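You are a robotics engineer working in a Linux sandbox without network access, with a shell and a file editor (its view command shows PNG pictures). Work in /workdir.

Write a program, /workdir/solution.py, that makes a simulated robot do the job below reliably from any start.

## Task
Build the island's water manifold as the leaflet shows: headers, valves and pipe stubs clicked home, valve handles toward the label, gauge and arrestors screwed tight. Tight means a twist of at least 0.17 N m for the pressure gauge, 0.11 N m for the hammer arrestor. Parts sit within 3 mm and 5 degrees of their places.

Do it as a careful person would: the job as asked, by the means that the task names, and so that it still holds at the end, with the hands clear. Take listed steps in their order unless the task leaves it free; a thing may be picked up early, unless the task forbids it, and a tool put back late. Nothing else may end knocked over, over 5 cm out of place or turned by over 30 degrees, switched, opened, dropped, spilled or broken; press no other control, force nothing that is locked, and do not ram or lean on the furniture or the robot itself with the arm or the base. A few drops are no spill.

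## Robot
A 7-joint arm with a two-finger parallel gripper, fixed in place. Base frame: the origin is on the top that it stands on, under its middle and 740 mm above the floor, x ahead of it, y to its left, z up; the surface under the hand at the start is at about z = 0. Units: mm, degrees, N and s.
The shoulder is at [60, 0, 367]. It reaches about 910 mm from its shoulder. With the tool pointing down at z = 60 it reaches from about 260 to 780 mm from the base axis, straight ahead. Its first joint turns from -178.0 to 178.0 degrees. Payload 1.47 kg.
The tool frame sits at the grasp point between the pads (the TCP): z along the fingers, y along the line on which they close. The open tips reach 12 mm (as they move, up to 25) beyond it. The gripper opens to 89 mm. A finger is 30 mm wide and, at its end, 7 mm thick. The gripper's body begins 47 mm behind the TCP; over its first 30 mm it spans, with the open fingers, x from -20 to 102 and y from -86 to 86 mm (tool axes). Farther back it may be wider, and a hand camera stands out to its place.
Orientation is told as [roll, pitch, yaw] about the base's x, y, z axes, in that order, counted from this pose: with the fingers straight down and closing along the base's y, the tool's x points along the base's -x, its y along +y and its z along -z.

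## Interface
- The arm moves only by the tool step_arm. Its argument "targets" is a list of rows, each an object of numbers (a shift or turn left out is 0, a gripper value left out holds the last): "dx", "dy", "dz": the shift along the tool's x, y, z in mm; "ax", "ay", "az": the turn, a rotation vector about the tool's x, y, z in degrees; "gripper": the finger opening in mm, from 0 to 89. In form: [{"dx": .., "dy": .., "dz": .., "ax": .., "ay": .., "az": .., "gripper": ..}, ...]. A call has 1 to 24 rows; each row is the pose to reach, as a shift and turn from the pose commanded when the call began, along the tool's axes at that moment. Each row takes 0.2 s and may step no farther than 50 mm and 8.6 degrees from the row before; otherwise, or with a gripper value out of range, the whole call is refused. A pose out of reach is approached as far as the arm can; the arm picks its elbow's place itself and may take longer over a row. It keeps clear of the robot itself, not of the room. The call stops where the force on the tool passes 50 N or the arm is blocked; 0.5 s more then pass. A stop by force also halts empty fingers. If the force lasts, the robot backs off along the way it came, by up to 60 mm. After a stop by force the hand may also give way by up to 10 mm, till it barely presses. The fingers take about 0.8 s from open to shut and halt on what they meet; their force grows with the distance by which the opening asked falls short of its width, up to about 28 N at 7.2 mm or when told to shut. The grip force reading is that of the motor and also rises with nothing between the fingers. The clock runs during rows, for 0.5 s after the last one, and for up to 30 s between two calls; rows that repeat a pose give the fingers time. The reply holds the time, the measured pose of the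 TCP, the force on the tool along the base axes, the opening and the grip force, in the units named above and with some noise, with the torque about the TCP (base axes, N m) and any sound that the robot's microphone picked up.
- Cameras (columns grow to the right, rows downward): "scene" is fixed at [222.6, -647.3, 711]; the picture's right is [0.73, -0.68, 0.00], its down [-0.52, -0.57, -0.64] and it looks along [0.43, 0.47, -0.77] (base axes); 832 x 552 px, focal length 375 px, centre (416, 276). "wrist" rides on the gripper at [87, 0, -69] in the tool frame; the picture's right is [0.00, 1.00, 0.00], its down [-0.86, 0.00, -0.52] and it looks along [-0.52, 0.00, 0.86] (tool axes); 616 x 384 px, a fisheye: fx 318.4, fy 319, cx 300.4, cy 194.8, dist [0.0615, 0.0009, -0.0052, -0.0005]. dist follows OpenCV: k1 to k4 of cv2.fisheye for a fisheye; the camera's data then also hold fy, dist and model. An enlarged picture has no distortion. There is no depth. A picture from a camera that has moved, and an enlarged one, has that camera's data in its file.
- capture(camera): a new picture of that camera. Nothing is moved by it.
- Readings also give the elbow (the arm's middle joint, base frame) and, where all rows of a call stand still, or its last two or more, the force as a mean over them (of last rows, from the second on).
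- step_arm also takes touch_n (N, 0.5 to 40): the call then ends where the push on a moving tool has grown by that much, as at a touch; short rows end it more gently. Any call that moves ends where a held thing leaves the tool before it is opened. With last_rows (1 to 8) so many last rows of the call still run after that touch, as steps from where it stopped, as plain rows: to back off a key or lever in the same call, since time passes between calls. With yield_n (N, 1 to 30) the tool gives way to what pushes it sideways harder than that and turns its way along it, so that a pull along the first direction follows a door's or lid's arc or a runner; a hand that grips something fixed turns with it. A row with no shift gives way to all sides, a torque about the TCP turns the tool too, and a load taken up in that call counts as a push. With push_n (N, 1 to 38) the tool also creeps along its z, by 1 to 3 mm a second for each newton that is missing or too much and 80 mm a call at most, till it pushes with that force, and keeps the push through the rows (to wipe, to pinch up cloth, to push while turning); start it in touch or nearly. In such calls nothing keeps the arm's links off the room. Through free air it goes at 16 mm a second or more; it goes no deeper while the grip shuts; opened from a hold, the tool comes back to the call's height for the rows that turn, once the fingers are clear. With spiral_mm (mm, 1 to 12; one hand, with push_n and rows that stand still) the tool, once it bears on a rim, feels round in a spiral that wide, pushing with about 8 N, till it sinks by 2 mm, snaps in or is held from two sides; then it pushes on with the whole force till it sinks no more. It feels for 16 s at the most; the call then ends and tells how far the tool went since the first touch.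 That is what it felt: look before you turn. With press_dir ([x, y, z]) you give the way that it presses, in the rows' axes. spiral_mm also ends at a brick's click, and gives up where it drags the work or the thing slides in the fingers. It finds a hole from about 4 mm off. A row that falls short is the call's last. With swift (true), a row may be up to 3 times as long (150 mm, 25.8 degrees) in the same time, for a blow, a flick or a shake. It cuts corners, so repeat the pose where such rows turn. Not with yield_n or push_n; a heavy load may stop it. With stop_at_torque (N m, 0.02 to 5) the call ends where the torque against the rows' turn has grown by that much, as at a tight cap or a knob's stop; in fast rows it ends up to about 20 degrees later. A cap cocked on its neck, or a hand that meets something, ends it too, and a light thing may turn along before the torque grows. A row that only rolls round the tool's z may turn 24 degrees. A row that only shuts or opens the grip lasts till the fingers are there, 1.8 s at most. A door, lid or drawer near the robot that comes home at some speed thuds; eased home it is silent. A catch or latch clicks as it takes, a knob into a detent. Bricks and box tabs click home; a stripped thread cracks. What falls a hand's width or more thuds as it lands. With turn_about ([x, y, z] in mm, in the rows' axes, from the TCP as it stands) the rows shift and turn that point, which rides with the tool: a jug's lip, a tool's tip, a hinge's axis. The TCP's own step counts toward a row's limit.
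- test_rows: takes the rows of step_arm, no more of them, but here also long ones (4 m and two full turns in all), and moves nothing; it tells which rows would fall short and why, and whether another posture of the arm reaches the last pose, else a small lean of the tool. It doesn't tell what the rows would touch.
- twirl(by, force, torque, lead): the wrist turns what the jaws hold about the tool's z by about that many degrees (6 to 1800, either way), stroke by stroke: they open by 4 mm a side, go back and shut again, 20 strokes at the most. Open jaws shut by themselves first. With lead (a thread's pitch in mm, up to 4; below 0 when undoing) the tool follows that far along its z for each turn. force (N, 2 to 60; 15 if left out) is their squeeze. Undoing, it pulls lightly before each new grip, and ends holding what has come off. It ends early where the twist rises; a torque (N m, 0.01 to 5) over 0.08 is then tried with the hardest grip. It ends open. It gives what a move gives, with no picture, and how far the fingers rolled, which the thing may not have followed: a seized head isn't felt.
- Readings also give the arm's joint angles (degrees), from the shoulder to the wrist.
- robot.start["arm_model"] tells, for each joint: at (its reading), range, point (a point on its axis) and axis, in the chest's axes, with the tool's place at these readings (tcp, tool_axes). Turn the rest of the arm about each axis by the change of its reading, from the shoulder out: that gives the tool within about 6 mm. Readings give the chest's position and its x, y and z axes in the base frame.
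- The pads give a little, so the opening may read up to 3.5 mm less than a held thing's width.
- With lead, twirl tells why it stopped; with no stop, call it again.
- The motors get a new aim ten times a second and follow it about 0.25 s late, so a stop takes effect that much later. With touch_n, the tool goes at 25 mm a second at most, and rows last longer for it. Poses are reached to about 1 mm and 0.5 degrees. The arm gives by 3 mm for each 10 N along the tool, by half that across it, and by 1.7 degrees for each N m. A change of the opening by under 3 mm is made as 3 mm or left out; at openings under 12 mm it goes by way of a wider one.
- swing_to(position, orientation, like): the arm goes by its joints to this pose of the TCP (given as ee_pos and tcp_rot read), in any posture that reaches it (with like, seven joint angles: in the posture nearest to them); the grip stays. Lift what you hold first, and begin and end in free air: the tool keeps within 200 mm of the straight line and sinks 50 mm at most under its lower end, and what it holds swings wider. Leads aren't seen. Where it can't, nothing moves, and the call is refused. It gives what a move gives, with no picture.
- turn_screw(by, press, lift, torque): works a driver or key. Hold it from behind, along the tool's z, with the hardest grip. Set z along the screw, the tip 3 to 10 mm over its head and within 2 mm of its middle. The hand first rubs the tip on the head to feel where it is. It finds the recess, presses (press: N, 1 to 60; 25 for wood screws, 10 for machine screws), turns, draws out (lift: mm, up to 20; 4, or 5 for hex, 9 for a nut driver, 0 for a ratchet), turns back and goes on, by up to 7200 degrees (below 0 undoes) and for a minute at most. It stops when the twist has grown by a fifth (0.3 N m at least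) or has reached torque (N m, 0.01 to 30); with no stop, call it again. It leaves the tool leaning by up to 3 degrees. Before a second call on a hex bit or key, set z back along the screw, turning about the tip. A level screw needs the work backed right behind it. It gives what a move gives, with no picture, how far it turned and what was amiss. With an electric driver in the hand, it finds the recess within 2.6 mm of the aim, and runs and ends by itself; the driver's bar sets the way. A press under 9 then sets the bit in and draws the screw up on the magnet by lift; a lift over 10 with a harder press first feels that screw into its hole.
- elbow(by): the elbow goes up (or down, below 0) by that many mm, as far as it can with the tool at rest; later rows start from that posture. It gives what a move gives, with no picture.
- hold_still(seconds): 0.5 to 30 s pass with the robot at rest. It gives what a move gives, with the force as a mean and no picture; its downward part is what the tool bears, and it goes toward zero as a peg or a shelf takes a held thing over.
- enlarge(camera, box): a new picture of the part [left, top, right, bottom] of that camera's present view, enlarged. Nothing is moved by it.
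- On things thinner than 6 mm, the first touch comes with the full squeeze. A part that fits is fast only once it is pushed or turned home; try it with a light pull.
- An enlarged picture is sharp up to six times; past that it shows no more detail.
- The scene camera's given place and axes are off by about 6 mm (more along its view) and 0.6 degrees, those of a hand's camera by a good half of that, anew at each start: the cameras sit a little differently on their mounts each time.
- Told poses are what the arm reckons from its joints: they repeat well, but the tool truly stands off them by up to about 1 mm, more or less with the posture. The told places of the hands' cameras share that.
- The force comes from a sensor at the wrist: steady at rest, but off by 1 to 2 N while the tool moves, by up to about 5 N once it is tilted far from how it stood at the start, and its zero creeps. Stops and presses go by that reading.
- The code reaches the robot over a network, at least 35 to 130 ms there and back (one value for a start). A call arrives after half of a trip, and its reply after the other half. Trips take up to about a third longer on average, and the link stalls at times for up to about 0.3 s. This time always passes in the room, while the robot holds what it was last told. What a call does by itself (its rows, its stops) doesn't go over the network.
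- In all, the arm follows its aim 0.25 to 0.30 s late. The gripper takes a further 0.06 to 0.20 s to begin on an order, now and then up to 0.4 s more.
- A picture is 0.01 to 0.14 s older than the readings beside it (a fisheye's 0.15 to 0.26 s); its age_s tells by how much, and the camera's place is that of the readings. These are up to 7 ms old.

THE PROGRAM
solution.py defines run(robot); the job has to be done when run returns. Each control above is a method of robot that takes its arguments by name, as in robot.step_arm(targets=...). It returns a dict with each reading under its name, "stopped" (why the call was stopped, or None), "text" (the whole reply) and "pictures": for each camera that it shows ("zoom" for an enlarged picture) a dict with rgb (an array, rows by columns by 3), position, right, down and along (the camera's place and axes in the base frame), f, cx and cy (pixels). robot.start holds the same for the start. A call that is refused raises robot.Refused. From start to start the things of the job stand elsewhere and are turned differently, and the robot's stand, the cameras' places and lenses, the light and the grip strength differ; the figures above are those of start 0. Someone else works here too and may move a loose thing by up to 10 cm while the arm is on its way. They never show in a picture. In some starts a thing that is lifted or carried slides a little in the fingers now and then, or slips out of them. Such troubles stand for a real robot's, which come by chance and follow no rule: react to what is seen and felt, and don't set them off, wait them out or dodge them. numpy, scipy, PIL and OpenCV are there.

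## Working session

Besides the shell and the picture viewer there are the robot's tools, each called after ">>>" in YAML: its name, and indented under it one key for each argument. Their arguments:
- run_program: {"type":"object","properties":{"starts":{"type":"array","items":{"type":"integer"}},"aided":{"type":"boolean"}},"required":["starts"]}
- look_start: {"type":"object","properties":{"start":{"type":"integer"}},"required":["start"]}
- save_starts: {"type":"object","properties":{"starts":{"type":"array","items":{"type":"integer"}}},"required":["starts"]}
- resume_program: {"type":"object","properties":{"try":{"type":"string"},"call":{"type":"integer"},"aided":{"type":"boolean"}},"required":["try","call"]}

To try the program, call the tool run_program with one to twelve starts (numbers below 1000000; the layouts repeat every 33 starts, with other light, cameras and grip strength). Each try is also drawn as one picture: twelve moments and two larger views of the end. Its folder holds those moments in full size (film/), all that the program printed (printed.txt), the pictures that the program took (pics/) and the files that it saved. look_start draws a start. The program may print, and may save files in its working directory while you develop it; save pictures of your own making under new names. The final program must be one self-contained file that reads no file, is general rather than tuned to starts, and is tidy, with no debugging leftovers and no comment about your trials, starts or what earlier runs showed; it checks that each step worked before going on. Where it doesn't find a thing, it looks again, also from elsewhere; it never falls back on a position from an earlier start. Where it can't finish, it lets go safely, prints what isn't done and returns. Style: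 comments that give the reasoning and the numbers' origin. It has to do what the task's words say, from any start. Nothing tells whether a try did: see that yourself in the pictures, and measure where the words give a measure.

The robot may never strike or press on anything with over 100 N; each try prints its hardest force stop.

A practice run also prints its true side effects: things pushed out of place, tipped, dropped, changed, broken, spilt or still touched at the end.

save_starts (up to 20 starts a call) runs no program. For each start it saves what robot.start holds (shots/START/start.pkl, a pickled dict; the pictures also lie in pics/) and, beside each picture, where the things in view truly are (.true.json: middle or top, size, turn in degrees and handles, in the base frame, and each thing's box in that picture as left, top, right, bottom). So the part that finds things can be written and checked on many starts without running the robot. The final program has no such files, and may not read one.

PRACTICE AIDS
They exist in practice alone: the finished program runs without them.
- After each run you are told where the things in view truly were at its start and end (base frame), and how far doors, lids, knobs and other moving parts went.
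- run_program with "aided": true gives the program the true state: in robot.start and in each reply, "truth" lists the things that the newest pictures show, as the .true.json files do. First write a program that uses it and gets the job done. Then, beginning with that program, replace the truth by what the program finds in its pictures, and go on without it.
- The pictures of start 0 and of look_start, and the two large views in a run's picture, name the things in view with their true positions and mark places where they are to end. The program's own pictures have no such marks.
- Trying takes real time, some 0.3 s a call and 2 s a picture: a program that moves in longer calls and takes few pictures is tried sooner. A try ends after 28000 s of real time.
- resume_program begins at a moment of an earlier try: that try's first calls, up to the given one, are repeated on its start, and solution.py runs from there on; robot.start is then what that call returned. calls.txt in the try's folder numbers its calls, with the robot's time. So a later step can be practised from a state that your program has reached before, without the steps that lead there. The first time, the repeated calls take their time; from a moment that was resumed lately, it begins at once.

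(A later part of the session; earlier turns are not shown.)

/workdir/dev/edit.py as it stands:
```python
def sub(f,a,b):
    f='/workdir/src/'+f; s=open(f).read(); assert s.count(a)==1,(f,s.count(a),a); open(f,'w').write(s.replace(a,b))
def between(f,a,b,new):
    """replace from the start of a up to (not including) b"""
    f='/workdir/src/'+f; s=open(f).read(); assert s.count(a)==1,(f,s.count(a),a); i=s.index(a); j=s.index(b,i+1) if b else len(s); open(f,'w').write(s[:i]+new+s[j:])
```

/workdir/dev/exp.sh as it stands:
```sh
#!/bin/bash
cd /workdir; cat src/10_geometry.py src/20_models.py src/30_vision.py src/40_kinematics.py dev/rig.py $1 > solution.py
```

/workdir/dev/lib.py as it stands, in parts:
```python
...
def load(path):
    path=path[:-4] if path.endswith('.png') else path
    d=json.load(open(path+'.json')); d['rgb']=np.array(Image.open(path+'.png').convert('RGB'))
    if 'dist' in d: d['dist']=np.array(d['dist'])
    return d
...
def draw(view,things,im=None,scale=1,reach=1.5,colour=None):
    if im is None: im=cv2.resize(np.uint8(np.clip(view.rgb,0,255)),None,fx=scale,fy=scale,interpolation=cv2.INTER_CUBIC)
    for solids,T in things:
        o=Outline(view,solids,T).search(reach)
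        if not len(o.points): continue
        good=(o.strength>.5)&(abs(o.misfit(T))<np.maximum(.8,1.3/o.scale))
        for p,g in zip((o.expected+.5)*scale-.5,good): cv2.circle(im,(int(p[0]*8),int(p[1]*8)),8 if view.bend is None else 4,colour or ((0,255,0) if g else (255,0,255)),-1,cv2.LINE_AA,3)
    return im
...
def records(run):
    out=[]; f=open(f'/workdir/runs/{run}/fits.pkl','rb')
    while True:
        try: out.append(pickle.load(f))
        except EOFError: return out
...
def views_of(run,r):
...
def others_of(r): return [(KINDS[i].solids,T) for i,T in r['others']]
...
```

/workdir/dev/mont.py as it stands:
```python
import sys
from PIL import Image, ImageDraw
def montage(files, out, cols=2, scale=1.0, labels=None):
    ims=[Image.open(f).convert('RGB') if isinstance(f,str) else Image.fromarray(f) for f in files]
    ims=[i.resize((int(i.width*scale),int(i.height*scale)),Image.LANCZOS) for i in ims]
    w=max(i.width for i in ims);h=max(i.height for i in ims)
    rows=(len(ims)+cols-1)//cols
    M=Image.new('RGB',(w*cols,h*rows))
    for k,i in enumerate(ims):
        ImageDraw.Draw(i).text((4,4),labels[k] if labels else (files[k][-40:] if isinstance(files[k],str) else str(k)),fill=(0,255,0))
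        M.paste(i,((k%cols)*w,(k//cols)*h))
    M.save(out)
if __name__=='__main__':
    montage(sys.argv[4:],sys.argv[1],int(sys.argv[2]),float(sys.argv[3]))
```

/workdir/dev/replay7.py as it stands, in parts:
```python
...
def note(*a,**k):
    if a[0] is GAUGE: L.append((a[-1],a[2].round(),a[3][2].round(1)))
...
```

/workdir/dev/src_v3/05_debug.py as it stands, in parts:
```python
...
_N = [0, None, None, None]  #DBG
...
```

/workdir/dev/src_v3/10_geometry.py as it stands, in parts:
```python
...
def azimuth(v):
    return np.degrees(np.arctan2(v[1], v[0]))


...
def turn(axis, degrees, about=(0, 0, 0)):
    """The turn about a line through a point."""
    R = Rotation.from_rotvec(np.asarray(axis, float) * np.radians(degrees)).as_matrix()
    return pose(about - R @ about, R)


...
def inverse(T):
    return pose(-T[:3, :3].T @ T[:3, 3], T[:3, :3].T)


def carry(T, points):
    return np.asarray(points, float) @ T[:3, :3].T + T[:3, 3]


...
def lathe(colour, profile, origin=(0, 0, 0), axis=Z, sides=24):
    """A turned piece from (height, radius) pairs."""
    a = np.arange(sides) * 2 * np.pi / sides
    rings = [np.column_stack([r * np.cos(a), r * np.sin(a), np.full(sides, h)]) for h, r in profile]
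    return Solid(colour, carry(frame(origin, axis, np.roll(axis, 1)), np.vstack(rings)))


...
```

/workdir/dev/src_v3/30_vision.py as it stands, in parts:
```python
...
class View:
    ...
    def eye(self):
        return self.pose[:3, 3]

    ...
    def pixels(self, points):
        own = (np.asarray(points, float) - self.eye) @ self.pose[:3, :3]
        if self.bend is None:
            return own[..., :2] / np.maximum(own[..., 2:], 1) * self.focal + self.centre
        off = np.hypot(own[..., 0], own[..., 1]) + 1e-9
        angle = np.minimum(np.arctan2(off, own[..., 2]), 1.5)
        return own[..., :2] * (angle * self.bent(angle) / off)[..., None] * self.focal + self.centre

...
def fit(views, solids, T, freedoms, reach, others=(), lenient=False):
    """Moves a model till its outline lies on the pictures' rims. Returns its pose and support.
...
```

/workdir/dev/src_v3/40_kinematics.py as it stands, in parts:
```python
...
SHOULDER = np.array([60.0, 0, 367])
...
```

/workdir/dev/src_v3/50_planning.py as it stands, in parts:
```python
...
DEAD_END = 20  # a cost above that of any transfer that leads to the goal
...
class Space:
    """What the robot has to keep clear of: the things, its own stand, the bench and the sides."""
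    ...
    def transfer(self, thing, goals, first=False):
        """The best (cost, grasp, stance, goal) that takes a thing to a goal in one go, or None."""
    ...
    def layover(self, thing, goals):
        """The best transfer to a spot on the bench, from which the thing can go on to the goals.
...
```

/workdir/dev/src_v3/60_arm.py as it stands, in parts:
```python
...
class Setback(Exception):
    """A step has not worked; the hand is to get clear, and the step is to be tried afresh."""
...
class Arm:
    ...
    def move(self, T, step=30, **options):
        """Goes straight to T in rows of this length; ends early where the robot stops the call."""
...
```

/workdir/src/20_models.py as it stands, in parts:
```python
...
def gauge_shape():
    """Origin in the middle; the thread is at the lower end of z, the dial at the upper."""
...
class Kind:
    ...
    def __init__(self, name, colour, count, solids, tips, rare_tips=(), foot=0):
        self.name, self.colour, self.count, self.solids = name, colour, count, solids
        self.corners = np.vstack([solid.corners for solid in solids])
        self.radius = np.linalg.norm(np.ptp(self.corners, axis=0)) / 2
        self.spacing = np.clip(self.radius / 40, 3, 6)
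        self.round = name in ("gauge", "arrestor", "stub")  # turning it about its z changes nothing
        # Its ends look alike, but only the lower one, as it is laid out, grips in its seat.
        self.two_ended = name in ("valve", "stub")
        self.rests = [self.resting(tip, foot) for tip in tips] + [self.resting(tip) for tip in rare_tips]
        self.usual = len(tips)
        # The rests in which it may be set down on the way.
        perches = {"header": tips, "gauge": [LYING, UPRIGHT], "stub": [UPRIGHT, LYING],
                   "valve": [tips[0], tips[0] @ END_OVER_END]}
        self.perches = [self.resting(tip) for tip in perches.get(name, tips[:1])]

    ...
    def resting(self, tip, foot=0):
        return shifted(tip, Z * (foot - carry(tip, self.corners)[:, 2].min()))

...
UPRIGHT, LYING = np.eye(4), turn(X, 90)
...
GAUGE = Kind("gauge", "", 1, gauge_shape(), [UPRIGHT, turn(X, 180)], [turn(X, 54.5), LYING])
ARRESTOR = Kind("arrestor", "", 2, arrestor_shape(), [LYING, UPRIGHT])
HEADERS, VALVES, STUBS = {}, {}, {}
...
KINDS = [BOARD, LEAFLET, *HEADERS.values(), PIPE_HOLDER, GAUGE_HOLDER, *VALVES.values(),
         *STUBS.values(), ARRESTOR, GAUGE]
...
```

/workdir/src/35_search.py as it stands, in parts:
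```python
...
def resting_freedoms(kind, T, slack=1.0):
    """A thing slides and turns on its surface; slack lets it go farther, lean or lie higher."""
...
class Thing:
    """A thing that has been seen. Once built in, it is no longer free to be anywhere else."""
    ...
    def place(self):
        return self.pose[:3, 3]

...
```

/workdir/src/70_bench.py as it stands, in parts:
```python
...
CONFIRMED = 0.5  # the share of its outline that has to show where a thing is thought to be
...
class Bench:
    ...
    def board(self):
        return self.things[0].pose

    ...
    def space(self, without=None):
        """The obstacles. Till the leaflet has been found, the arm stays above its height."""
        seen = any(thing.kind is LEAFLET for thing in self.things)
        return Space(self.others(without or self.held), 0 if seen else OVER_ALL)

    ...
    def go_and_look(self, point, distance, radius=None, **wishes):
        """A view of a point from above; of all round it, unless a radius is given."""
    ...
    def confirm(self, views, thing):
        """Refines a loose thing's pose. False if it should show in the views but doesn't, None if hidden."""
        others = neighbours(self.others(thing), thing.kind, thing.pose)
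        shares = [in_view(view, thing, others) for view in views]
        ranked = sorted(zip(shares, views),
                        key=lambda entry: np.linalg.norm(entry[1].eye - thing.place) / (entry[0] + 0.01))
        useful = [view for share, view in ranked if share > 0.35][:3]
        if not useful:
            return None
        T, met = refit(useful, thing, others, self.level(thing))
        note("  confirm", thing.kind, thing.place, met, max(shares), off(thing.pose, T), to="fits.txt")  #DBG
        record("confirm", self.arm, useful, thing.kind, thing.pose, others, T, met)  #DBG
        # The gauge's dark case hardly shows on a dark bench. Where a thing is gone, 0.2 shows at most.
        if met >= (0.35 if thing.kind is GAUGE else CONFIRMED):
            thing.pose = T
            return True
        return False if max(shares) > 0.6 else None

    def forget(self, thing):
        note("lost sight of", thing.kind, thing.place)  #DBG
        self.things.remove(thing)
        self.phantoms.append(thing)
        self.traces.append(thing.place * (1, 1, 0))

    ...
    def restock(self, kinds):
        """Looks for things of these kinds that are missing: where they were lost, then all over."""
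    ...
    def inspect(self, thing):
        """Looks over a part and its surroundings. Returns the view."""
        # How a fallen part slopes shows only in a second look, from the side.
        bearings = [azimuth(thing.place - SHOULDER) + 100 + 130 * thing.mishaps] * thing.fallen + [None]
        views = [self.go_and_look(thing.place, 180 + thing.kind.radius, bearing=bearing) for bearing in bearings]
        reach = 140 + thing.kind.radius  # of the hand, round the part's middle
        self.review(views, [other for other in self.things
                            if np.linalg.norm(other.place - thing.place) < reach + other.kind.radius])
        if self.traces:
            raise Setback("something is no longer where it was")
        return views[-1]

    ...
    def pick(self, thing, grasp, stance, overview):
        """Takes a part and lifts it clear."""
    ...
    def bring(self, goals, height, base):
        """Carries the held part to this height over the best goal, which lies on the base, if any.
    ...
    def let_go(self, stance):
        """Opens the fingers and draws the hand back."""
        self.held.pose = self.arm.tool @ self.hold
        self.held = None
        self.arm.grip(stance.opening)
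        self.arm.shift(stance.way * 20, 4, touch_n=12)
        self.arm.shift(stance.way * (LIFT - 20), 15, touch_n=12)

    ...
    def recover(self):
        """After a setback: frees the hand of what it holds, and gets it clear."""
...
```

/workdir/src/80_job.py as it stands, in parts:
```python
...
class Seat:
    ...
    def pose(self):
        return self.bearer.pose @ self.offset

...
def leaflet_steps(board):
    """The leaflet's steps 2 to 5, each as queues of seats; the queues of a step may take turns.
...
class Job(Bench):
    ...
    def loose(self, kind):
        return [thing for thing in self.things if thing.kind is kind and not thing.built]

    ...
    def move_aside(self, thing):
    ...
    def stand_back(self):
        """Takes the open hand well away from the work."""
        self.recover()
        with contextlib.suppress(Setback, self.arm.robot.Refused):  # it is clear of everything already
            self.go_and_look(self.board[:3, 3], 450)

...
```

```bash
cd /workdir; awk '/lost sight of gauge/{f=1} f' runs/068_start628051/log.txt | grep -v -E "candidate|stroke|  ! " | cut -c1-190 | head -110
```

```text
lost sight of gauge [330. 110. 150.]
  measure gauge 1 0.03 d=[-0.3  0.5  0.3] r=[-0.1 -0.   0. ]
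  measure gauge 2 0.02 d=[ 0.1 -0.5 -0.2] r=[ 0.1  0.  -0. ]
  measure gauge 3 0.02 d=[-2.2  0.5 -0.2] r=[ 0.  -0.2  0. ]
found gauge 0 of 1
found gauge 1 of 1 [361.  47.  32.]
plan arrestor [204.3 349.8  12.4] 1.48 t 488.60
  pick arrestor [203.5 349.4  12.3] alone d=[-0.9 -0.2 -0. ] r=[ 0.3 -0.  -0.2] both d=[-0.8 -0.4 -0.1] r=[ 0.2 -0.  -0.2]
  gripped 25.00 of 25 aim [-0.2 -0.  -0.5] F [-0.4  0.7  0.3] tilt 20.02 open 31
  sight red header 0.86 d=[-1.1 -0.5 -0. ] r=[0. 0. 0.]
  hold arrestor still 26.32 0.26 d=[-0.6  0.3  0.1] r=[ 0.1 -0.   0. ]
  hold arrestor slid 44.42 0.43 d=[ -0.3   6.3 -10.9] r=[-5.3  0.   0. ]
SETBACK arrestor the arrestor can't be made out in the fingers t 521.20
  hold arrestor still 57.99 0.71 d=[-0.   0.  -0.1] r=[-0.3  0.  -0. ]
  hold arrestor slid 68.07 0.76 d=[-0.2 -2.1  1. ] r=[-1.  0.  0.]
  set down arrestor [  15.  -488.4   31.3] short by 0.86 [-0.6  0.2  0.5]
plan arrestor [  14.2 -468.8   12.4] 1.46 t 565.10
  pick arrestor [  15.7 -469.8   12.3] alone d=[ 1.7 -1.2 -0.1] r=[-0.4  0.   0.7] both d=[ 1.5 -1.  -0.1] r=[-0.2  0.   1.2]
  gripped 24.00 of 25 aim [ 0.2 -0.1  0.3] F [-0.7  0.   0.3] tilt 30.00 open 31
  sight red header 0.77 d=[-0.7 -0.8  0. ] r=[0. 0. 0.]
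  hold arrestor still 32.34 0.23 d=[-1.   0.3 -0.2] r=[-0.3 -0.3  0. ]
  hold arrestor slid 60.03 0.40 d=[-1.5  1.7 -3.3] r=[-1.8 -0.8  0. ]
SETBACK arrestor the arrestor can't be made out in the fingers t 599.00
  hold arrestor still 53.76 0.76 d=[-0.3  0.8  0.1] r=[ 0.  -0.4  0.1]
  set down arrestor [436.1 130.9  31.6] short by 0.07 [-1.   0.4  0.7]
plan arrestor [432.6 131.5  12.4] 1.43 t 641.00
  pick arrestor [431.7 131.2  12.2] alone d=[-1.4 -0.5 -0. ] r=[-0.  -0.  -0.1] both d=[-0.9 -0.4 -0.2] r=[-0.   0.1 -0.2]
  gripped 24.00 of 25 aim [-0.2  0.3  0.2] F [-0.8  0.6  0.2] tilt 30.04 open 31
  sight red header 0.60 d=[ 1.4 -0.4 -0.1] r=[0. 0. 0.]
  hold arrestor still 186.62 0.80 d=[-0.4  1.2 -1. ] r=[ 0.2 -0.  -0. ]
  insert arrestor of 8 [0. 0.] F [-1.   0.3  4.7] [-0.4  0.1  1.1] d=[-0.4  0.1  1.1] r=[ 0.1 -0.   0.1] tilt 59.93
  pushed d=[-0.4  0.1  1.1] r=[ 0.1 -0.   0.1] [ 0.1 -0.5  7.3] 0
  side -0.19 -6.59
  measure arrestor 1 0.87 d=[-0.1  1.2  0.1] r=[-0.1  0.1  0. ]
  turning arrestor 150 [-24. -20.   1. 167.   1.  33.  -8.]
DONE arrestor t 790.50 cpu 137.00
plan gauge [359.6  46.8  32.5] None t 803.10
  layover (np.float64(3.7), array([553.3, 191.6,  25.4]))
  pick gauge [362.1  45.2  32.5] alone d=[ 2.5 -1.6  0.1] r=[ 2.7  1.1 -0.2] both d=[ 2.5 -1.6  0.1] r=[ 2.7  1.1 -0.2]
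  gripped 49.30 of 50.80 aim [-0.2  0.  -0. ] F [-0.7  0.1  0.6] tilt 24.55 open 57
  hold gauge still 65.27 0.52 d=[-0.7  0.2  0.7] r=[0.  0.8 0.1]
  hold gauge slid 102.71 0.81 d=[-0.7 -0.9  7.3] r=[-0.  -0.3 -0.1]
  set down gauge [550.5 189.5  40. ] short by -0.30 [-0.6 -0.3  1. ]
plan gauge [550.9 198.   25.2] 1.79 t 866.70
  pick gauge [552.  197.4  25.5] alone d=[ 1.4 -0.7  0.2] r=[ 0.1  0.1 -2.2] both d=[ 1.1 -0.7  0.3] r=[ 0.1  0.3 -1.8]
  gripped 48.30 of 50.80 aim [-0.4  0.3  0.4] F [-0.6  0.7  0.2] tilt 25.22 open 57
  sight blue header 0.72 d=[ 0.4  1.6 -0.1] r=[0. 0. 0.]
  hold gauge still 103.65 0.36 d=[-0.5  0.5  0.5] r=[ 0.1 -0.1 -0. ]
  hold gauge slid 208.46 0.70 d=[-2.2 -0.6  2.6] r=[ 0.  0. -0.]
  insert gauge of 8 [0. 0.] F [ 2.9 -0.4 12.9] [-0.6 -0.9  7.7] d=[-0.6 -1.6  3.9] r=[ 0.1  0.1 -0. ] tilt 65.12
  pushed d=[-0.6 -1.6  3.9] r=[ 0.1  0.1 -0. ] [ 2.4 -2.3  5.1] 0
  side 0.27 -8.95
  measure gauge 1 0.96 d=[-0.2 -0.   3.8] r=[ 0.   0.3 -0. ]
  measure gauge 2 0.60 d=[-1.2  1.1  0.8] r=[-0.2 -0.1 -0. ]
  turning gauge 150 [  68.  -16.  -67.  165.  144.  -25. -145.]
DONE gauge t 1039.30 cpu 158.74
plan arrestor [319.5 305.4  12.4] None t 1046.50
  layover None
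  roll arrestor [319.5 305.4  12.4] [-0.6 39.9 -2.1] d=[ 0.   0.1 -0.3] r=[ 0.1 -0.2  0. ] [-0.9  0.3  6.6]
  rolled d=[-0.9 40.6 -2.3] r=[-0.1 -0.2 -0.1] [-1.5  0.5  6.2]
plan arrestor [318.2 327.1  12.4] 1.03 t 1090.50
  pick arrestor [319.1 328.   12.4] alone d=[ 1.2  1.  -0. ] r=[ 0.   0.  -0.6] both d=[ 0.9  0.9 -0. ] r=[ 0.  -0.  -0.6]
  gripped 24.30 of 25 aim [0.4 0.3 0.5] F [-0.7  0.8 -0.1] tilt 30.03 open 31
SETBACK arrestor the part slipped out of the fingers t 1106.30
lost sight of arrestor [319.1 327.9  42.8]
found arrestor 1 of 1 [323. 311.  12.]
plan arrestor [323.5 310.4  12.2] 2.60 t 1122.70
  pick arrestor [323.8 310.9  12.2] alone d=[0.6 0.7 0.2] r=[ 0.  -0.1 -0.3] both d=[0.3 0.5 0. ] r=[-0.  -0.1 -0.2]
  gripped 25.00 of 25 aim [ 0.1 -0.3  0.5] F [-0.3  0.7  1.7] tilt 31.58 open 31
  sight blue header 0.64 d=[ 0.8 -1.7 -0.1] r=[0. 0. 0.]
  hold arrestor still 156.49 0.75 d=[-0.1  0.7  0.9] r=[ 0.5 -0.2  0. ]
  insert arrestor of 8 [0. 0.] F [-0.2 -0.9 -0.8] [-0.2  0.3 -0.1] d=[-0.2  0.3 -0.1] r=[-0.3  0.  -0. ] tilt 59.70
  pushed d=[-0.3  0.3 -0.3] r=[-0.1 -0.2 -0.1] [ 2.2 -0.8  7.9] 0
  side 2.29 -3.65
  measure arrestor 1 0.91 d=[-0.6 -0.7 -0.3] r=[-0.1 -0.1 -0. ]
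  turning arrestor 150 [  42.  -21.  -63.  158.  148.  -37. -143.]
DONE arrestor t 1280.50 cpu 176.05
END t 1288.50 cpu 176.28 MB 555
```

```bash
cd /workdir && cat > dev/resume_leaning.txt <<'E'
/workdir/runs/068_start628051/state_survey.pkl
lost = Thing(GAUGE, pose((330, 110, 150))); job.things.append(lost); job.forget(lost); job.restock([GAUGE])
def attempt(f, *a):
    for k in range(4):
        try: return f(*a) or True
        except (Setback, arm.robot.Refused) as e:
            note("SETBACK", f.__name__, e, "t", _N[0]); job.recover()
            for t in job.things: t.mishaps += t.fallen
def clear(kind):
    job.restock([kind])
    near = [t for t in job.loose(kind) if np.abs(carry(inverse(job.board), t.place)[:2] / (260, 190)).max() < 1 and t.fallen]
    if not near: raise Setback("not found")
    t = near[0]; job.inspect(t)
    truth = arm.robot.capture(camera="wrist").get("truth") or []
    note("FOUND", kind, t.place, t.pose[:3, 2], [x["centre"] for x in truth if kind.name in x["name"] and np.linalg.norm(x["centre"] - t.place) < 60], "t", _N[0])
    job.move_aside(t); t.fallen = False
    note("CLEARED", kind, "t", _N[0])
def stage(kind, x, y, yaw, up, tip):
    t = min(job.loose(kind), key=lambda t: np.linalg.norm(t.place - job.board[:3, 3]))
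    view = job.inspect(t)
    goals = [(0, job.board @ pose((x, y, up)) @ turn(Z, yaw + d) @ kind.resting(tip) @ (turn(Z, s) if kind.round else np.eye(4))) for d in (0, 180) for s in ([0] if not kind.round else range(0, 360, 45))]
    plan = job.space(t).transfer(t, goals)
    if not plan: raise Setback("no plan to stage")
    job.pick(t, plan[1], plan[2], view)
    _, stance, T = job.bring(goals, 35, None)
    arm.move(T, 3, touch_n=4); job.let_go(stance); job.forget(t)
    note("STAGED", kind, t.place, "t", _N[0])
attempt(clear, GAUGE)
for a in [(ARRESTOR, -140, 128, 10, 4, LYING), (VALVES["red"], -140, 121, 0, 4, LYING), (STUBS["blue"], -140, 124, 20, 4, LYING),
          (GAUGE, -140, 122, 0, 25, UPRIGHT), (VALVES["red"], 192, 10, 70, 10, LYING), (GAUGE, -140, 120, 0, 10, LYING)]:
    if attempt(stage, *a): attempt(clear, a[0])
job.stand_back()
E
cp dev/resume_leaning.txt RESUME
```

```text
(no output)
```

>>> resume_program:
  try: "067_start628051"
  call: 187
  aided: true

```text
start 628051: the program ran to its end; ended at 1103 s after 506 calls; force stops 0; side effects: none; picture: runs/069_start628051/film.png
truly, at the start (base frame, mm): cold header middle [281.0, 64.0, 31.0], turned 4.0 degrees; hot header middle [264.0, 168.0, 31.0], turned 4.0 degrees; hammer arrestor middle [322.0, 306.0, 13.0], turned -94.0 degrees; hammer arrestor middle [206.0, 349.0, 13.0], turned -94.0 degrees; pressure gauge middle [470.0, 261.0, 26.0], turned 119.0 degrees; blue valve middle [593.0, -448.0, 13.0], turned -102.0 degrees; blue valve middle [237.0, -602.0, 13.0], turned -144.0 degrees; blue valve middle [184.0, -367.0, 13.0], turned -76.0 degrees; red valve middle [404.0, -325.0, 13.0], turned 145.0 degrees; red valve middle [406.0, -205.0, 13.0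], turned 131.0 degrees; blue pipe stub middle [210.0, -522.0, 48.0], turned -88.0 degrees; blue pipe stub middle [310.0, -518.0, 48.0], turned -88.0 degrees; blue pipe stub middle [409.0, -514.0, 48.0], turned -88.0 degrees; red pipe stub middle [260.0, -520.0, 48.0], turned -88.0 degrees; red pipe stub middle [359.0, -516.0, 48.0], turned -88.0 degrees; manifold leaflet middle [579.0, -174.0, 133.0], turned -91.0 degrees
truly, at the end (base frame, mm): cold header middle [215.0, -154.0, 52.0], turned -90.0 degrees; hot header middle [315.0, -190.0, 52.0], turned -90.0 degrees; hammer arrestor middle [322.0, 306.0, 13.0], turned -94.0 degrees; hammer arrestor middle [206.0, 349.0, 13.0], turned -94.0 degrees; pressure gauge middle [14.0, -527.0, 25.0], turned 30.0 degrees; blue valve middle [593.0, -448.0, 13.0], turned -102.0 degrees; blue valve middle [237.0, -602.0, 13.0], turned -144.0 degrees; blue valve middle [184.0, -367.0, 13.0], turned -76.0 degrees; red valve middle [18.0, -312.0, 13.0], turned -119.0 degrees; red valve middle [556.0, 182.0, 13.0], turned 90.0 degrees; blue pipe stub middle [208.0, -522.0, 48.0], turned -88.0 degrees; blue pipe stub middle [446.0, -140.0, 8.0], turned -53.0 degrees; blue pipe stub middle [408.0, -515.0, 48.0], turned -88.0 degrees; red pipe stub middle [258.0, -520.0, 48.0], turned -88.0 degrees; red pipe stub middle [358.0, -517.0, 48.0], turned -88.0 degrees; manifold leaflet middle [579.0, -174.0, 133.0], turned -91.0 degrees
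```

```bash
cd /workdir && grep -v -E "candidate|stroke|  ! |hold " runs/069_start628051/log.txt | cut -c1-170 | head -90; grep -v "brass on" runs/069_start628051/fits.txt | cut -c1-130 | awk '$0 ~ /gauge|red valve|blue stub/' | head -60
```

```text
lost sight of gauge [330. 110. 150.]
found gauge 0 of 1
found gauge 1 of 1 [360.  47.  33.]
FOUND gauge [360.7  47.6  33. ] [ 0.  -0.5 -0.9] [[362.0, 47.0, 34.0]] t 350.50
  pick gauge [360.   47.1  34.3] alone d=[-1.9 -0.5  2.1] r=[  2.  -12.6 -20.4] both d=[-0.9  0.   1.9] r=[-0.   9.7 11.4]
  gripped 50.60 of 50.80 aim [-0.1  0.3  0.2] F [-0.8 -0.7  0.5] tilt 33.45 open 57
SETBACK clear the gauge does not come free t 397.80
FOUND gauge [358.3  45.8  25.6] [ 0. -0. -1.] [] t 407.70
SETBACK clear the gauge is in the way and can't be moved t 415.60
FOUND gauge [358.2  45.7  25.3] [-0. -0. -1.] [] t 427.20
SETBACK clear the gauge is in the way and can't be moved t 435.40
FOUND gauge [358.4  45.6  25.3] [ 0. -0. -1.] [] t 449.00
   refused [-102.    44.4   80.7  157.8  111.     6.7  111.8] [-115.2   52.2   92.1  162.5  126.7   -5.6  155.6] it found no way ther
   refused [-108.3   49.2   85.8  159.4  121.5   -0.3  130.3] [-115.2   52.2   92.1  162.5  126.7   -5.6  155.6] it found no way ther
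   refused [-111.4   52.    87.3  159.7  129.    -4.   136.5] [-115.2   52.2   92.1  162.5  126.7   -5.6  155.6] it found no way ther
   refused [-112.7   52.8   88.2  159.7  133.2   -5.9  139.4] [-115.2   52.2   92.1  162.5  126.7   -5.6  155.6] it found no way ther
  pick gauge [357.7  46.2  25.5] alone d=[-1.3  1.6 -0.1] r=[ 0.1 -0.  -0.4] both d=[-0.5  0.8 -0. ] r=[ 0.2  0.1 -0.3]
  gripped 49.30 of 50.80 aim [-0.4 -0.3 -0.1] F [ 1.9 -2.8  3.5] tilt 49.76 open 62
   refused [-102.7   48.7   71.9  160.   121.9    4.9  150.7] [-115.4   52.5   91.9  162.3  127.9   -5.8  154.2] it found no way ther
   refused [-102.7   48.7   71.9  160.   121.9    4.9  150.7] [-109.1   50.6   81.9  161.2  124.9   -0.5  152.4] it found no way ther
   refused [-106.    49.5   77.   160.7  123.     2.4  152. ] [-109.1   50.6   81.9  161.2  124.9   -0.5  152.4] it found no way ther
   refused [-108.9   51.6   81.2  160.4  127.    -1.3  149.4] [-115.4   52.5   91.9  162.3  127.9   -5.8  154.2] it found no way ther
   refused [-108.9   51.6   81.2  160.4  127.    -1.3  149.4] [-112.2   52.    86.6  161.4  127.4   -3.6  151.8] it found no way ther
   refused [-112.2   52.2   86.3  161.1  129.    -3.8  149.7] [-115.4   52.5   91.9  162.3  127.9   -5.8  154.2] it found no way ther
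  set down gauge [   9.9 -591.8   40.9] short by -0.13 [-0.1  0.5  2.7]
CLEARED gauge t 516.50
SETBACK stage no plan to stage t 529.10
SETBACK stage no plan to stage t 534.50
SETBACK stage no plan to stage t 540.00
SETBACK stage no plan to stage t 545.50
  pick red valve [ 399.  -198.3   13.2] alone d=[-0.8  1.3  0.1] r=[-2.2 -1.6 -0. ] both d=[-0.7  0.9 -0. ] r=[-0.8 -0.4 -0.7]
  gripped 25.00 of 26.30 aim [-0.1 -0.1  0.3] F [-0.5  0.7  0.2] tilt 0.01 open 32
lost sight of red valve [374.6 -19.   35.7]
STAGED red valve [374.6 -19.   35.7] t 594.40
found red valve 1 of 1 [387. -24.  13.]
FOUND red valve [383.3 -24.3  22.8] [-0.9  0.   0.4] [[385.0, -33.0, 20.0]] t 608.10
  pick red valve [384.1 -23.6  21.3] alone d=[2.1 0.9 0.7] r=[-9.6 -0.4  3.8] both d=[ 0.5  0.8 -1. ] r=[-5.9  0.1  1.8]
  gripped 25.60 of 26.30 aim [0.3 0.3 0.1] F [-0.6  0.4 -0. ] tilt 24.03 open 32
  set down red valve [529.3 196.6  33.2] short by -0.48 [-0.8  0.6  2.2]
CLEARED red valve t 657.90
  pick blue stub [ 307.6 -518.1   47.8] alone d=[-2.3  0.2 -0.1] r=[-0.1  0.2 -1.6] both d=[-2.1 -0.4 -0.2] r=[-0.   0.3 -0.6]
  gripped 15.70 of 16 aim [-0.4 -0.2  0.2] F [-0.5  0.9  0.5] tilt 50.03 open 22
lost sight of blue stub [377.5 -19.6  28.9]
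STAGED blue stub [377.5 -19.6  28.9] t 721.40
found blue stub 1 of 1 [ 445. -139.    8.]
SETBACK clear not found t 726.90
SETBACK clear not found t 726.90
SETBACK clear not found t 726.90
SETBACK clear not found t 726.90
  pick gauge [  20.2 -585.9   25.5] alone d=[ 0.1 -1.   0. ] r=[-0.   0.   0.6] both d=[-0.3 -0.6  0.1] r=[ 0.1  0.1 -0.3]
  gripped 49.60 of 50.80 aim [-0.2  0.4  0.4] F [-0.9  0.5  0.1] tilt 26.90 open 57
lost sight of gauge [375.7 -18.9  67.8]
STAGED gauge [375.7 -18.9  67.8] t 784.00
found gauge 1 of 1 [374. -21.  25.]
FOUND gauge [373.8 -20.8  25.3] [-0. -0.  1.] [[376.0, -21.0, 26.0]] t 799.50
  pick gauge [374.9 -18.7  25.3] alone d=[1.6 1.7 0.1] r=[-0.1  0.3 -1.4] both d=[1.1 1.9 0.1] r=[-0.1  0.2 -2.3]
  gripped 48.60 of 50.80 aim [-0.3 -0.3 -0.3] F [-0.5  0.5  0.7] tilt 0.31 open 57
  set down gauge [  14.8 -469.3   61.2] short by -0.54 [-0.5  1.2  2. ]
CLEARED gauge t 859.00
  pick red valve [ 397.1 -320.7   13.3] alone d=[ 0.6 -0.3 -0. ] r=[ 0.6  0.9 -0.1] both d=[ 0.4 -0.2  0.1] r=[ 0.5  0.8 -0.3]
  gripped 25.00 of 26.30 aim [-0.2  0.1  0.1] F [-0.7  0.4  0.4] tilt 0.04 open 32
lost sight of red valve [ 264.5 -351.4   41.8]
STAGED red valve [ 264.5 -351.4   41.8] t 897.00
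found red valve 1 of 1 [ 263. -363.   14.]
FOUND red valve [ 262.4 -362.4   21.1] [ 0.  -0.9 -0.3] [[270.0, -361.0, 20.0]] t 909.90
  pick red valve [ 262.9 -362.6   22. ] alone d=[ 1.1 -0.  -0.2] r=[1.1 6.5 1.9] both d=[ 0.7 -0.  -0.3] r=[ 0.1  1.8 -0.2]
  gripped 25.90 of 26.30 aim [-0.1 -0.1  0.1] F [-0.7  0.2  0.3] tilt 19.59 open 32
  set down red valve [  -8.7 -313.7   33. ] short by 2.33 [-0.5  0.   0.3]
CLEARED red valve t 957.10
  pick gauge [  17.5 -468.7   25.2] alone d=[ 1.2 -2.2 -0. ] r=[-0.9 -0.2 -1. ] both d=[ 1.2 -2.1 -0.2] r=[-0.9 -0.2 -4.3]
  gripped 48.30 of 50.80 aim [-0.1 -0.  -0.5] F [-0.7 -0.5  0.2] tilt 49.92 open 57
lost sight of gauge [374.2 -18.2  53.3]
STAGED gauge [374.2 -18.2  53.3] t 1015.40
found gauge 1 of 1 [ 363. -102.   30.]
FOUND gauge [ 366.3 -102.8   25.5] [ 1.  0. -0.] [[364.0, -104.0, 28.0]] t 1036.60
  pick gauge [ 361.7 -102.1   25.4] alone d=[-1.   0.4 -3.2] r=[ -0.4 -10.8   1.2] both d=[-1.   0.4 -3.2] r=[ -0.4 -10.8   1.2]
  gripped 48.30 of 50.80 aim [-0.1 -0.2  0. ] F [-0.5  0.9  0.3] tilt 11.37 open 57
  set down gauge [   9.7 -519.6   44.6] short by -0.99 [-0.6  0.6 -0.6]
CLEARED gauge t 1093.00
END t 1103.20 cpu 125.15 MB 248
  confirm gauge holder [308.1 266.9   0. ] 0.98 1.00 d=[-0.6 -0.3  0.1] r=[-0.2 -0.2 -0.2]
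  confirm gauge holder [307.6 266.6   0.1] 0.99 0.74 d=[-0.5 -0.8 -0.1] r=[ 0.1 -0.   0.1]
  confirm red valve [ 399.8 -198.8   12.5] 0.94 1.00 d=[ 0.2 -3.   0.5] r=[-0.6 -0.4 -0.9]
  confirm gauge [359.6  47.   33.1] 0.61 1.00 d=[ 1.1  0.6 -0.1] r=[-2.6  0.6  1.5]
  confirm gauge [360.7  47.6  33. ] 0.60 1.00 d=[ 0.2 -0.5 -0.7] r=[0.3 0.7 1. ]
  confirm gauge [360.9  47.1  32.3] 0.81 1.00 d=[-1.9 -0.5  2.1] r=[  2.  -12.6 -20.4]
  confirm gauge [359.   46.7  34.5] 0.57 1.00 d=[ 1.   0.5 -0.2] r=[-1.6 22.  32. ]
  confirm gauge holder [307.1 265.8  -0. ] 0.97 1.00 d=[1.1 0.4 0.1] r=[ 0.1 -0.1  0.1]
  confirm gauge [359.9  47.3  62.1] 0.75 1.00 d=[ -1.6  -1.5 -36.4] r=[25.9 -3.5  0.6]
  confirm gauge holder [308.2 266.3   0.1] 0.93 0.49 d=[-0.4 -0.2 -0.1] r=[-0.1  0.1  0.1]
  confirm gauge [358.3  45.8  25.6] 0.83 1.00 d=[-0.3 -0.   0. ] r=[-0.   0.1  2.1]
  confirm gauge holder [307.9 266.    0. ] 0.94 0.37 d=[0.5 0.9 0. ] r=[-0.1 -0.1 -0.3]
  confirm gauge [358.   45.8  25.7] 0.70 1.00 d=[ 0.1 -0.1 -0.4] r=[ 0.1  0.2 -0.5]
  confirm gauge holder [308.4 266.9   0. ] 0.96 0.37 d=[-0.4 -0.2 -0. ] r=[-0.  0. -0.]
  confirm gauge [358.2  45.7  25.3] 0.67 1.00 d=[-0.2  0.1  0.1] r=[ 0.  -0.   0.4]
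  confirm gauge holder [308.  266.7   0. ] 0.95 0.68 d=[0.  0.3 0.2] r=[ 0.1  0.5 -0.2]
  confirm gauge [357.9  45.8  25.4] 0.63 1.00 d=[ 0.5 -0.2 -0.1] r=[-0.  -0.5  2.3]
  confirm gauge holder [308.  267.    0.3] 0.98 0.37 d=[ 0.1 -0.1 -0.2] r=[-0.1 -0.5  0.1]
  confirm gauge [358.4  45.6  25.3] 0.68 1.00 d=[-0.2 -0.2  0.2] r=[-0.2  0.2  0. ]
  confirm gauge [358.2  45.4  25.5] 0.85 1.00 d=[-1.3  1.6 -0.1] r=[ 0.1 -0.  -0.4]
  confirm gauge [356.9  47.   25.5] 0.57 1.00 d=[ 0.8 -0.8  0. ] r=[0.1 0.1 0. ]
  confirm gauge holder [308.1 266.9   0. ] 0.94 0.95 d=[ 0.7 -1.6 -0. ] r=[-0.1  0.1  0.3]
  confirm gauge holder [308.8 265.3   0. ] 0.92 0.95 d=[-0.1  0.   0. ] r=[ 0.1  0.  -0. ]
  confirm gauge holder [308.7 265.3   0. ] 0.96 0.94 d=[-0.1  0.   0. ] r=[ 0. -0. -0.]
  confirm gauge holder [308.7 265.4   0. ] 0.97 0.94 d=[ 0. -0. -0.] r=[-0.  0. -0.]
  confirm red valve [ 397.5 -320.    12.3] 0.91 1.00 d=[-0.1 -0.3  0.8] r=[-0.3 -0.5 -0.1]
  confirm red valve [ 400.  -201.8   13. ] 0.83 1.00 d=[-0.2  2.6  0.2] r=[1.4 0.8 1.9]
  confirm red valve [ 399.7 -199.3   13.2] 0.89 1.00 d=[-0.8  1.3  0.1] r=[-2.2 -1.6 -0. ]
  confirm red valve [ 399.  -197.9   13.3] 0.73 1.00 d=[ 0.  -0.4 -0.1] r=[ 1.4  1.2 -0.7]
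  confirm red valve [386.8 -23.9  13.1] 0.92 0.94 d=[-3.4 -0.5  9.6] r=[27.1 20.4 -4.9]
  confirm red valve [383.3 -24.3  22.8] 0.92 1.00 d=[ 0.2 -0.1 -0.5] r=[-0.2  0.1  0. ]
  confirm red valve [383.5 -24.4  22.3] 0.86 1.00 d=[2.1 0.9 0.7] r=[-9.6 -0.4  3.8]
  confirm red valve [385.6 -23.5  23. ] 0.64 1.00 d=[-1.6 -0.1 -1.7] r=[ 3.7  0.4 -2.1]
  confirm blue stub [ 210.4 -521.4   47.6] 0.98 0.66 d=[-0.1 -0.1  0.4] r=[ 0.1 -0.2 -1.5]
  confirm blue stub [ 310.6 -517.9   47.9] 1.00 0.66 d=[-0.9  0.2  0.1] r=[-0.1 -0.3  0.1]
  confirm blue stub [ 409.6 -513.8   47.9] 0.99 0.54 d=[0.2 0.  0.1] r=[0.1 0.1 0. ]
  confirm blue stub [ 309.7 -517.7   48. ] 1.00 0.66 d=[-2.3  0.2 -0.1] r=[-0.1  0.2 -1.6]
  confirm blue stub [ 307.5 -517.5   47.9] 0.81 0.66 d=[ 0.2 -0.5 -0.1] r=[0.1 0.1 1. ]
  confirm red valve [553.9 191.9  13.1] 0.87 1.00 d=[ 1.1 -0.1 -0. ] r=[-0.7 -0.7  0.3]
  confirm gauge [  15.9 -590.    25.4] 0.48 1.00 d=[4.5 4.6 0. ] r=[ 0.1  0.1 -0.4]
  confirm gauge [  20.5 -585.3   25.4] 0.54 1.00 d=[ 0.1 -1.   0. ] r=[-0.   0.   0.6]
  confirm gauge [  20.6 -586.3   25.4] 0.49 1.00 d=[-0.4  0.4  0.1] r=[ 0.1  0.1 -0.9]
  confirm red valve [555.  191.8  13.1] 0.89 1.00 d=[0.2 0.3 0. ] r=[ 1.5  0.2 -0.5]
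  confirm blue stub [ 445.3 -139.     7.6] 0.99 1.00 d=[0.  0.1 0.3] r=[144.  107.6   0.2]
  confirm blue stub [ 445.3 -138.9    7.9] 1.00 1.00 d=[-0.4 -0.7 -0.4] r=[-0.  -0.   0.3]
  confirm gauge [374.3 -21.3  25.4] 0.37 1.00 d=[-0.5  0.5 -0.1] r=[ 0.2 -0.3  2.5]
  confirm blue stub [ 444.9 -139.6    7.6] 0.99 1.00 d=[ 0.1  0.1 -0. ] r=[ 0.  -0.1  0.1]
  confirm gauge [373.8 -20.8  25.3] 0.38 1.00 d=[ 0.   0.1 -0.1] r=[-0.   0.   0.7]
  confirm gauge [373.8 -20.6  25.2] 0.63 1.00 d=[1.6 1.7 0.1] r=[-0.1  0.3 -1.4]
  confirm gauge [375.4 -18.9  25.3] 0.53 1.00 d=[-0.5  0.2 -0. ] r=[-0.  -0.1 -0.9]
  confirm red valve [ 397.3 -320.2   13.1] 0.95 1.00 d=[-0.7 -0.3  0.1] r=[1.6 1.5 0.4]
  confirm blue stub [ 409.8 -513.8   48. ] 1.00 0.57 d=[-1.9 -0.5  0. ] r=[-0.1  0.   3.6]
  confirm blue stub [ 445.  -139.4    7.5] 0.98 1.00 d=[0.2 1.1 0.4] r=[-0.2  0.2  0. ]
  confirm red valve [ 396.7 -320.5   13.2] 0.87 1.00 d=[ 0.6 -0.3 -0. ] r=[ 0.6  0.9 -0.1]
  confirm red valve [ 397.3 -320.8   13.2] 0.88 1.00 d=[-0.2  0.1  0.1] r=[-0.1 -0.2 -0.2]
  confirm blue stub [ 210.3 -521.6   48. ] 0.98 0.66 d=[-1.6  0.5  0. ] r=[-0.1  0.1 -4.2]
  confirm blue stub [ 407.9 -514.3   48. ] 0.96 0.66 d=[-0.   2.1 -0.1] r=[ 0.  -0.1  4.4]
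  confirm blue stub [ 208.7 -521.    48. ] 0.97 0.66 d=[-0.6 -0.4  0. ] r=[ 0.  -0.   4.8]
  confirm red valve [ 262.8 -363.1   13.6] 0.86 0.94 d=[-0.4  0.7  7.6] r=[18.8 11.9  1.8]
  confirm blue stub [ 208.2 -521.5   48. ] 0.97 0.66 d=[-0.1 -0.7 -0.3] r=[-0.1 -0.   2.5]
```

```bash
cd /workdir && awk '$1>388 && $1<402' runs/069_start628051/trace.txt | cut -c1-260; cat > /tmp/g.py <<'E'
from lib import *
old=gauge_shape(); old[1]=lathe("plain", [(20, 25.4), (25, 25.4)]); old[2]=lathe("white", [(25, 25.4), (25.5, 25.4)])
ims=[]
for run in ('069_start628051','048_start2052','048_start2078','048_start2031'):
  for r in records(run):
    if KINDS[r['kind']] is GAUGE and r['tag'] in('confirm','measure') and r['fitted'][2,2]>-.5:
        V=views_of(run,r); T=r['fitted']; O=others_of(r)
        f=lambda S:[round(fit([v],S,T,resting_freedoms(GAUGE,T,.5),3,O)[1],2) for v in V]
        print(run[:3],r['tag'],r['t'],round(r['met'],2),T[2,2].round(1),'old',*f(old),'new',*f(GAUGE.solids))
        if run[:3]=='069' and 785<r['t']<815:
            for v in V:
                im=draw(v,[(GAUGE.solids,T)],scale=3 if v.bend is not None else 1); c=(v.pixels(T[:3,3])*(3 if v.bend is not None else 1)).astype(int)
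                im=cv2.copyMakeBorder(im,200,200,200,200,0); ims.append(im[c[1]:c[1]+400,c[0]:c[0]+400])
Image.fromarray(np.hstack(ims[:4])).save('/tmp/s.png')
E
cd /tmp; /workdir/dev/py /tmp/g.py
```

```text
389.00 step_arm 1  [358.   33.2  38.9] e [-0.1  0.1  0.3] F [-0.8 -0.7  0.5] M [  8. -10.  -4.] w 50.60 q [ -45   27   35  153   68   20 -162] 
391.20 step_arm 7 {'touch_n': 20} [358.   33.3  68.4] e [-0.1  0.2 -0.2] F [-0.6 -0.5  0.4] M [ 7. -7. -3.] w 31.40 q [ -45   18   36  155   65   26 -156] {'stopped': 'stopped in row 7: the held thing left the tool; the commanded pose is now the measured one'}
392.10 step_arm 10 {'touch_n': 5} [358.   33.2  68.5] e [-0.1  0.1 29.9] F [-0.8 -1.2  1.1] M [ 8. -5. -2.] w 12.80 q [ -45   18   35  155   65   26 -156] {'stopped': 'stopped in row 2: the force on the tool changed by as much as was asked; the commanded pos'}
393.60 step_arm 1  [358.   33.4  68.4] e [ 0.   0.2 -0.1] F [-0.6 -0.6  0.4] M [ 7. -6. -2.] w 57.00 q [ -45   18   35  155   65   26 -156] 
395.10 step_arm 5 {'touch_n': 12} [358.   33.2  88.5] e [0. 0. 0.] F [-0.7 -0.5  0.1] M [ 9. -8. -4.] w 57.00 q [ -46   12   36  157   63   30 -152] 
397.80 step_arm 4 {'touch_n': 12} [358.6  33.2 138.3] e [ 0.6  0.  -0.2] F [-0.8 -0.6  0.1] M [10. -9. -4.] w 57.00 q [ -46   -3   35  159   59   42 -144] 
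400.80 step_arm 11 {'touch_n': 15} [357.8  33.2 200.3] e [-0.1 -0.   0.1] F [-0.7 -0.6  0.1] M [10. -7. -4.] w 57.00 q [ -45  -19   32  159   54   57 -136] 
069 confirm 732.7 0.48 -0.0 old 0.49 new 0.49
069 confirm 747.8 0.54 -0.0 old 0.54 new 0.54
069 confirm 747.8 0.49 -0.0 old 0.54 0.49 new 0.54 0.49
069 confirm 799.5 0.37 1.0 old 0.57 0.6 new 0.57 0.6
069 confirm 808.8 0.38 1.0 old 0.6 0.6 new 0.58 0.6
069 confirm 820.8 0.63 1.0 old 0.63 new 0.64
069 confirm 820.8 0.53 1.0 old 0.62 0.45 new 0.65 0.45
069 confirm 962.4 0.62 1.0 old 0.58 new 0.58
069 confirm 974.6 0.88 1.0 old 0.9 new 0.9
069 confirm 974.6 0.78 1.0 old 0.89 0.61 new 0.9 0.61
069 confirm 1036.6 0.41 -0.0 old 0.5 0.39 new 0.5 0.39
069 confirm 1045.0 0.6 -0.2 old 0.67 0.59 new 0.67 0.59
069 confirm 1055.8 0.55 -0.0 old 0.55 new 0.62
048 confirm 88.6 0.79 1.0 old 0.79 new 0.81
048 confirm 103.4 0.97 1.0 old 0.98 new 0.98
048 confirm 119.8 0.96 1.0 old 0.96 new 0.96
048 confirm 128.2 0.99 1.0 old 0.99 new 0.99
048 confirm 359.1 0.66 1.0 old 0.65 new 0.65
048 confirm 377.1 0.7 1.0 old 0.81 new 0.81
048 confirm 377.1 0.58 1.0 old 0.73 0.64 new 0.78 0.64
048 measure 430.4 0.59 1.0 old 0.78 new 0.78
048 confirm 83.3 0.65 1.0 old 0.83 0.69 1.0 new 0.86 0.77 1.0
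048 confirm 192.9 1.0 1.0 old 1.0 new 1.0
048 confirm 275.6 0.47 1.0 old 0.61 new 0.61
048 confirm 292.5 0.66 1.0 old 0.75 new 0.76
048 confirm 292.5 0.56 1.0 old 0.74 0.66 new 0.76 0.66
048 measure 351.8 0.86 1.0 old 0.84 new 0.85
048 confirm 91.1 0.81 1.0 old 0.81 0.99 0.9 new 0.95 0.99 0.9
048 confirm 302.7 0.68 1.0 old 0.69 new 0.72
048 confirm 416.7 0.6 1.0 old 0.63 new 0.63
048 confirm 434.8 0.78 1.0 old 0.89 new 0.89
048 confirm 434.8 0.66 1.0 old 0.89 0.63 new 0.89 0.63
048 measure 491.4 0.62 1.0 old 0.63 new 0.71
```

View /tmp/s.png

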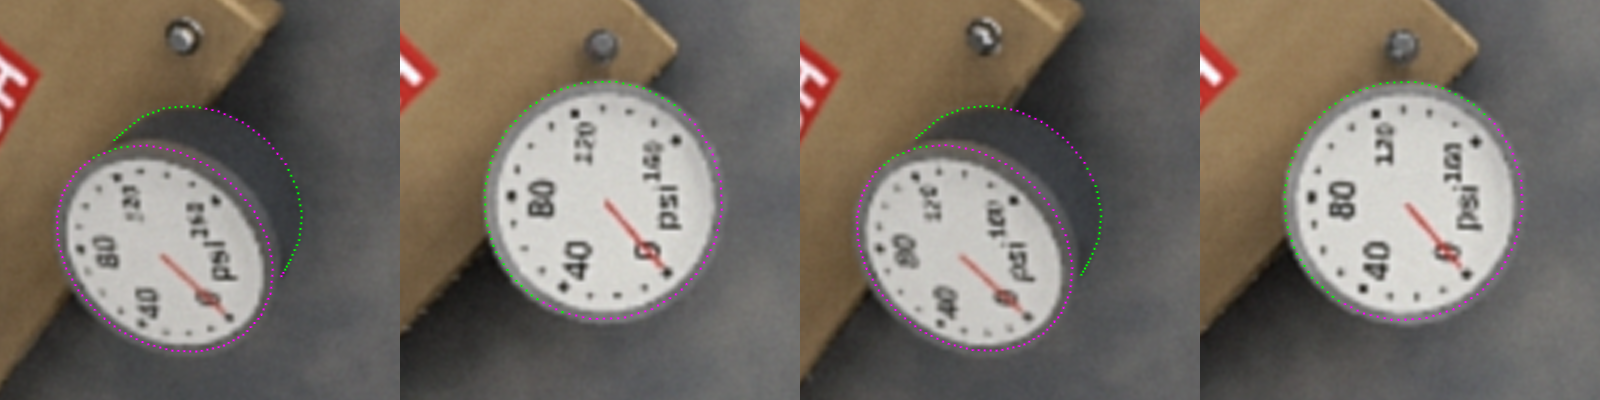

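```bash
cd /workdir && dev/py - <<'E'
from edit import *
sub('20_models.py','''"gauge": [LYING, UPRIGHT], "stub": [UPRIGHT, LYING],''','''"gauge": [LYING, *tips], "stub": [UPRIGHT, LYING],''')
sub('70_bench.py','''(0.35 if thing.kind is GAUGE else CONFIRMED)''','''(0.3 if thing.kind is GAUGE else CONFIRMED)''')
between('70_bench.py','''        # How a fallen part slopes''','''        reach = 140''','''        # How a fallen part slopes shows only in a second look: from the side, and after each trouble from another.
        side = azimuth(thing.place - SHOULDER) + 130 * (thing.mishaps + len(self.phantoms))
        views = [self.go_and_look(thing.place, 180 + thing.kind.radius, bearing=bearing)
                 for bearing in ([side, None] if thing.fallen else [None])]
''')
E
cat > /tmp/p.py <<'E'
from lib import *
import time
d=pickle.load(open('/workdir/runs/068_start628051/state_survey.pkl','rb'))
things=[Thing(KINDS[i],T,b) for i,T,b,c in d['things']]
steps=leaflet_steps(things[0])
for q in steps[0]: q[0].part=next(t for t in things if t.kind is q[0].kind)
seat=steps[1][0][0]; B=things[0].pose
for name,T in [('corner',pose((358.2,45.7,0))),('far edge',B@pose((-100,136,-18))),('cap end',B@pose((208,0,-18))),('inlet end',B@pose((-208,-20,-18))),('on board',B@pose((-140,50,0))),('open',pose((450,300,0)))]:
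    g=Thing(GAUGE,T@GAUGE.rests[1]); out=[]; t0=time.time()
    for k in range(4):
        S=Space(things); dr=S.transfer(g,seat.goals)
        if dr: out.append(f'direct {dr[0]:.1f}'); break
        r=S.layover(g,seat.goals)
        if not r: out.append('NONE'); break
        g.pose=r[0][3]; g.mishaps+=r[0][0]>DEAD_END; out.append(f'{r[0][0]:.1f}->z{g.pose[2,2]:.0f}{g.place[:2].round()}')
    print(name,out,round(time.time()-t0))
E
cd /tmp; /workdir/dev/py /tmp/p.py
```

```text
corner ['5.5->z0[553. 192.]', 'direct 1.7'] 5
far edge ['21.1->z-1[553. 192.]', '3.8->z0[553. 192.]', 'direct 1.8'] 16
cap end ['22.5->z-1[553. 192.]', '20.9->z-1[553. 192.]', '4.3->z0[553. 192.]', 'direct 1.9'] 38
inlet end ['21.9->z-1[553. 192.]', '3.8->z0[553. 192.]', 'direct 1.8'] 20
on board ['21.3->z-1[  15. -470.]', '3.3->z0[  15. -470.]', 'direct 1.6'] 31
open ['4.4->z0[553. 192.]', 'direct 1.4'] 6
```

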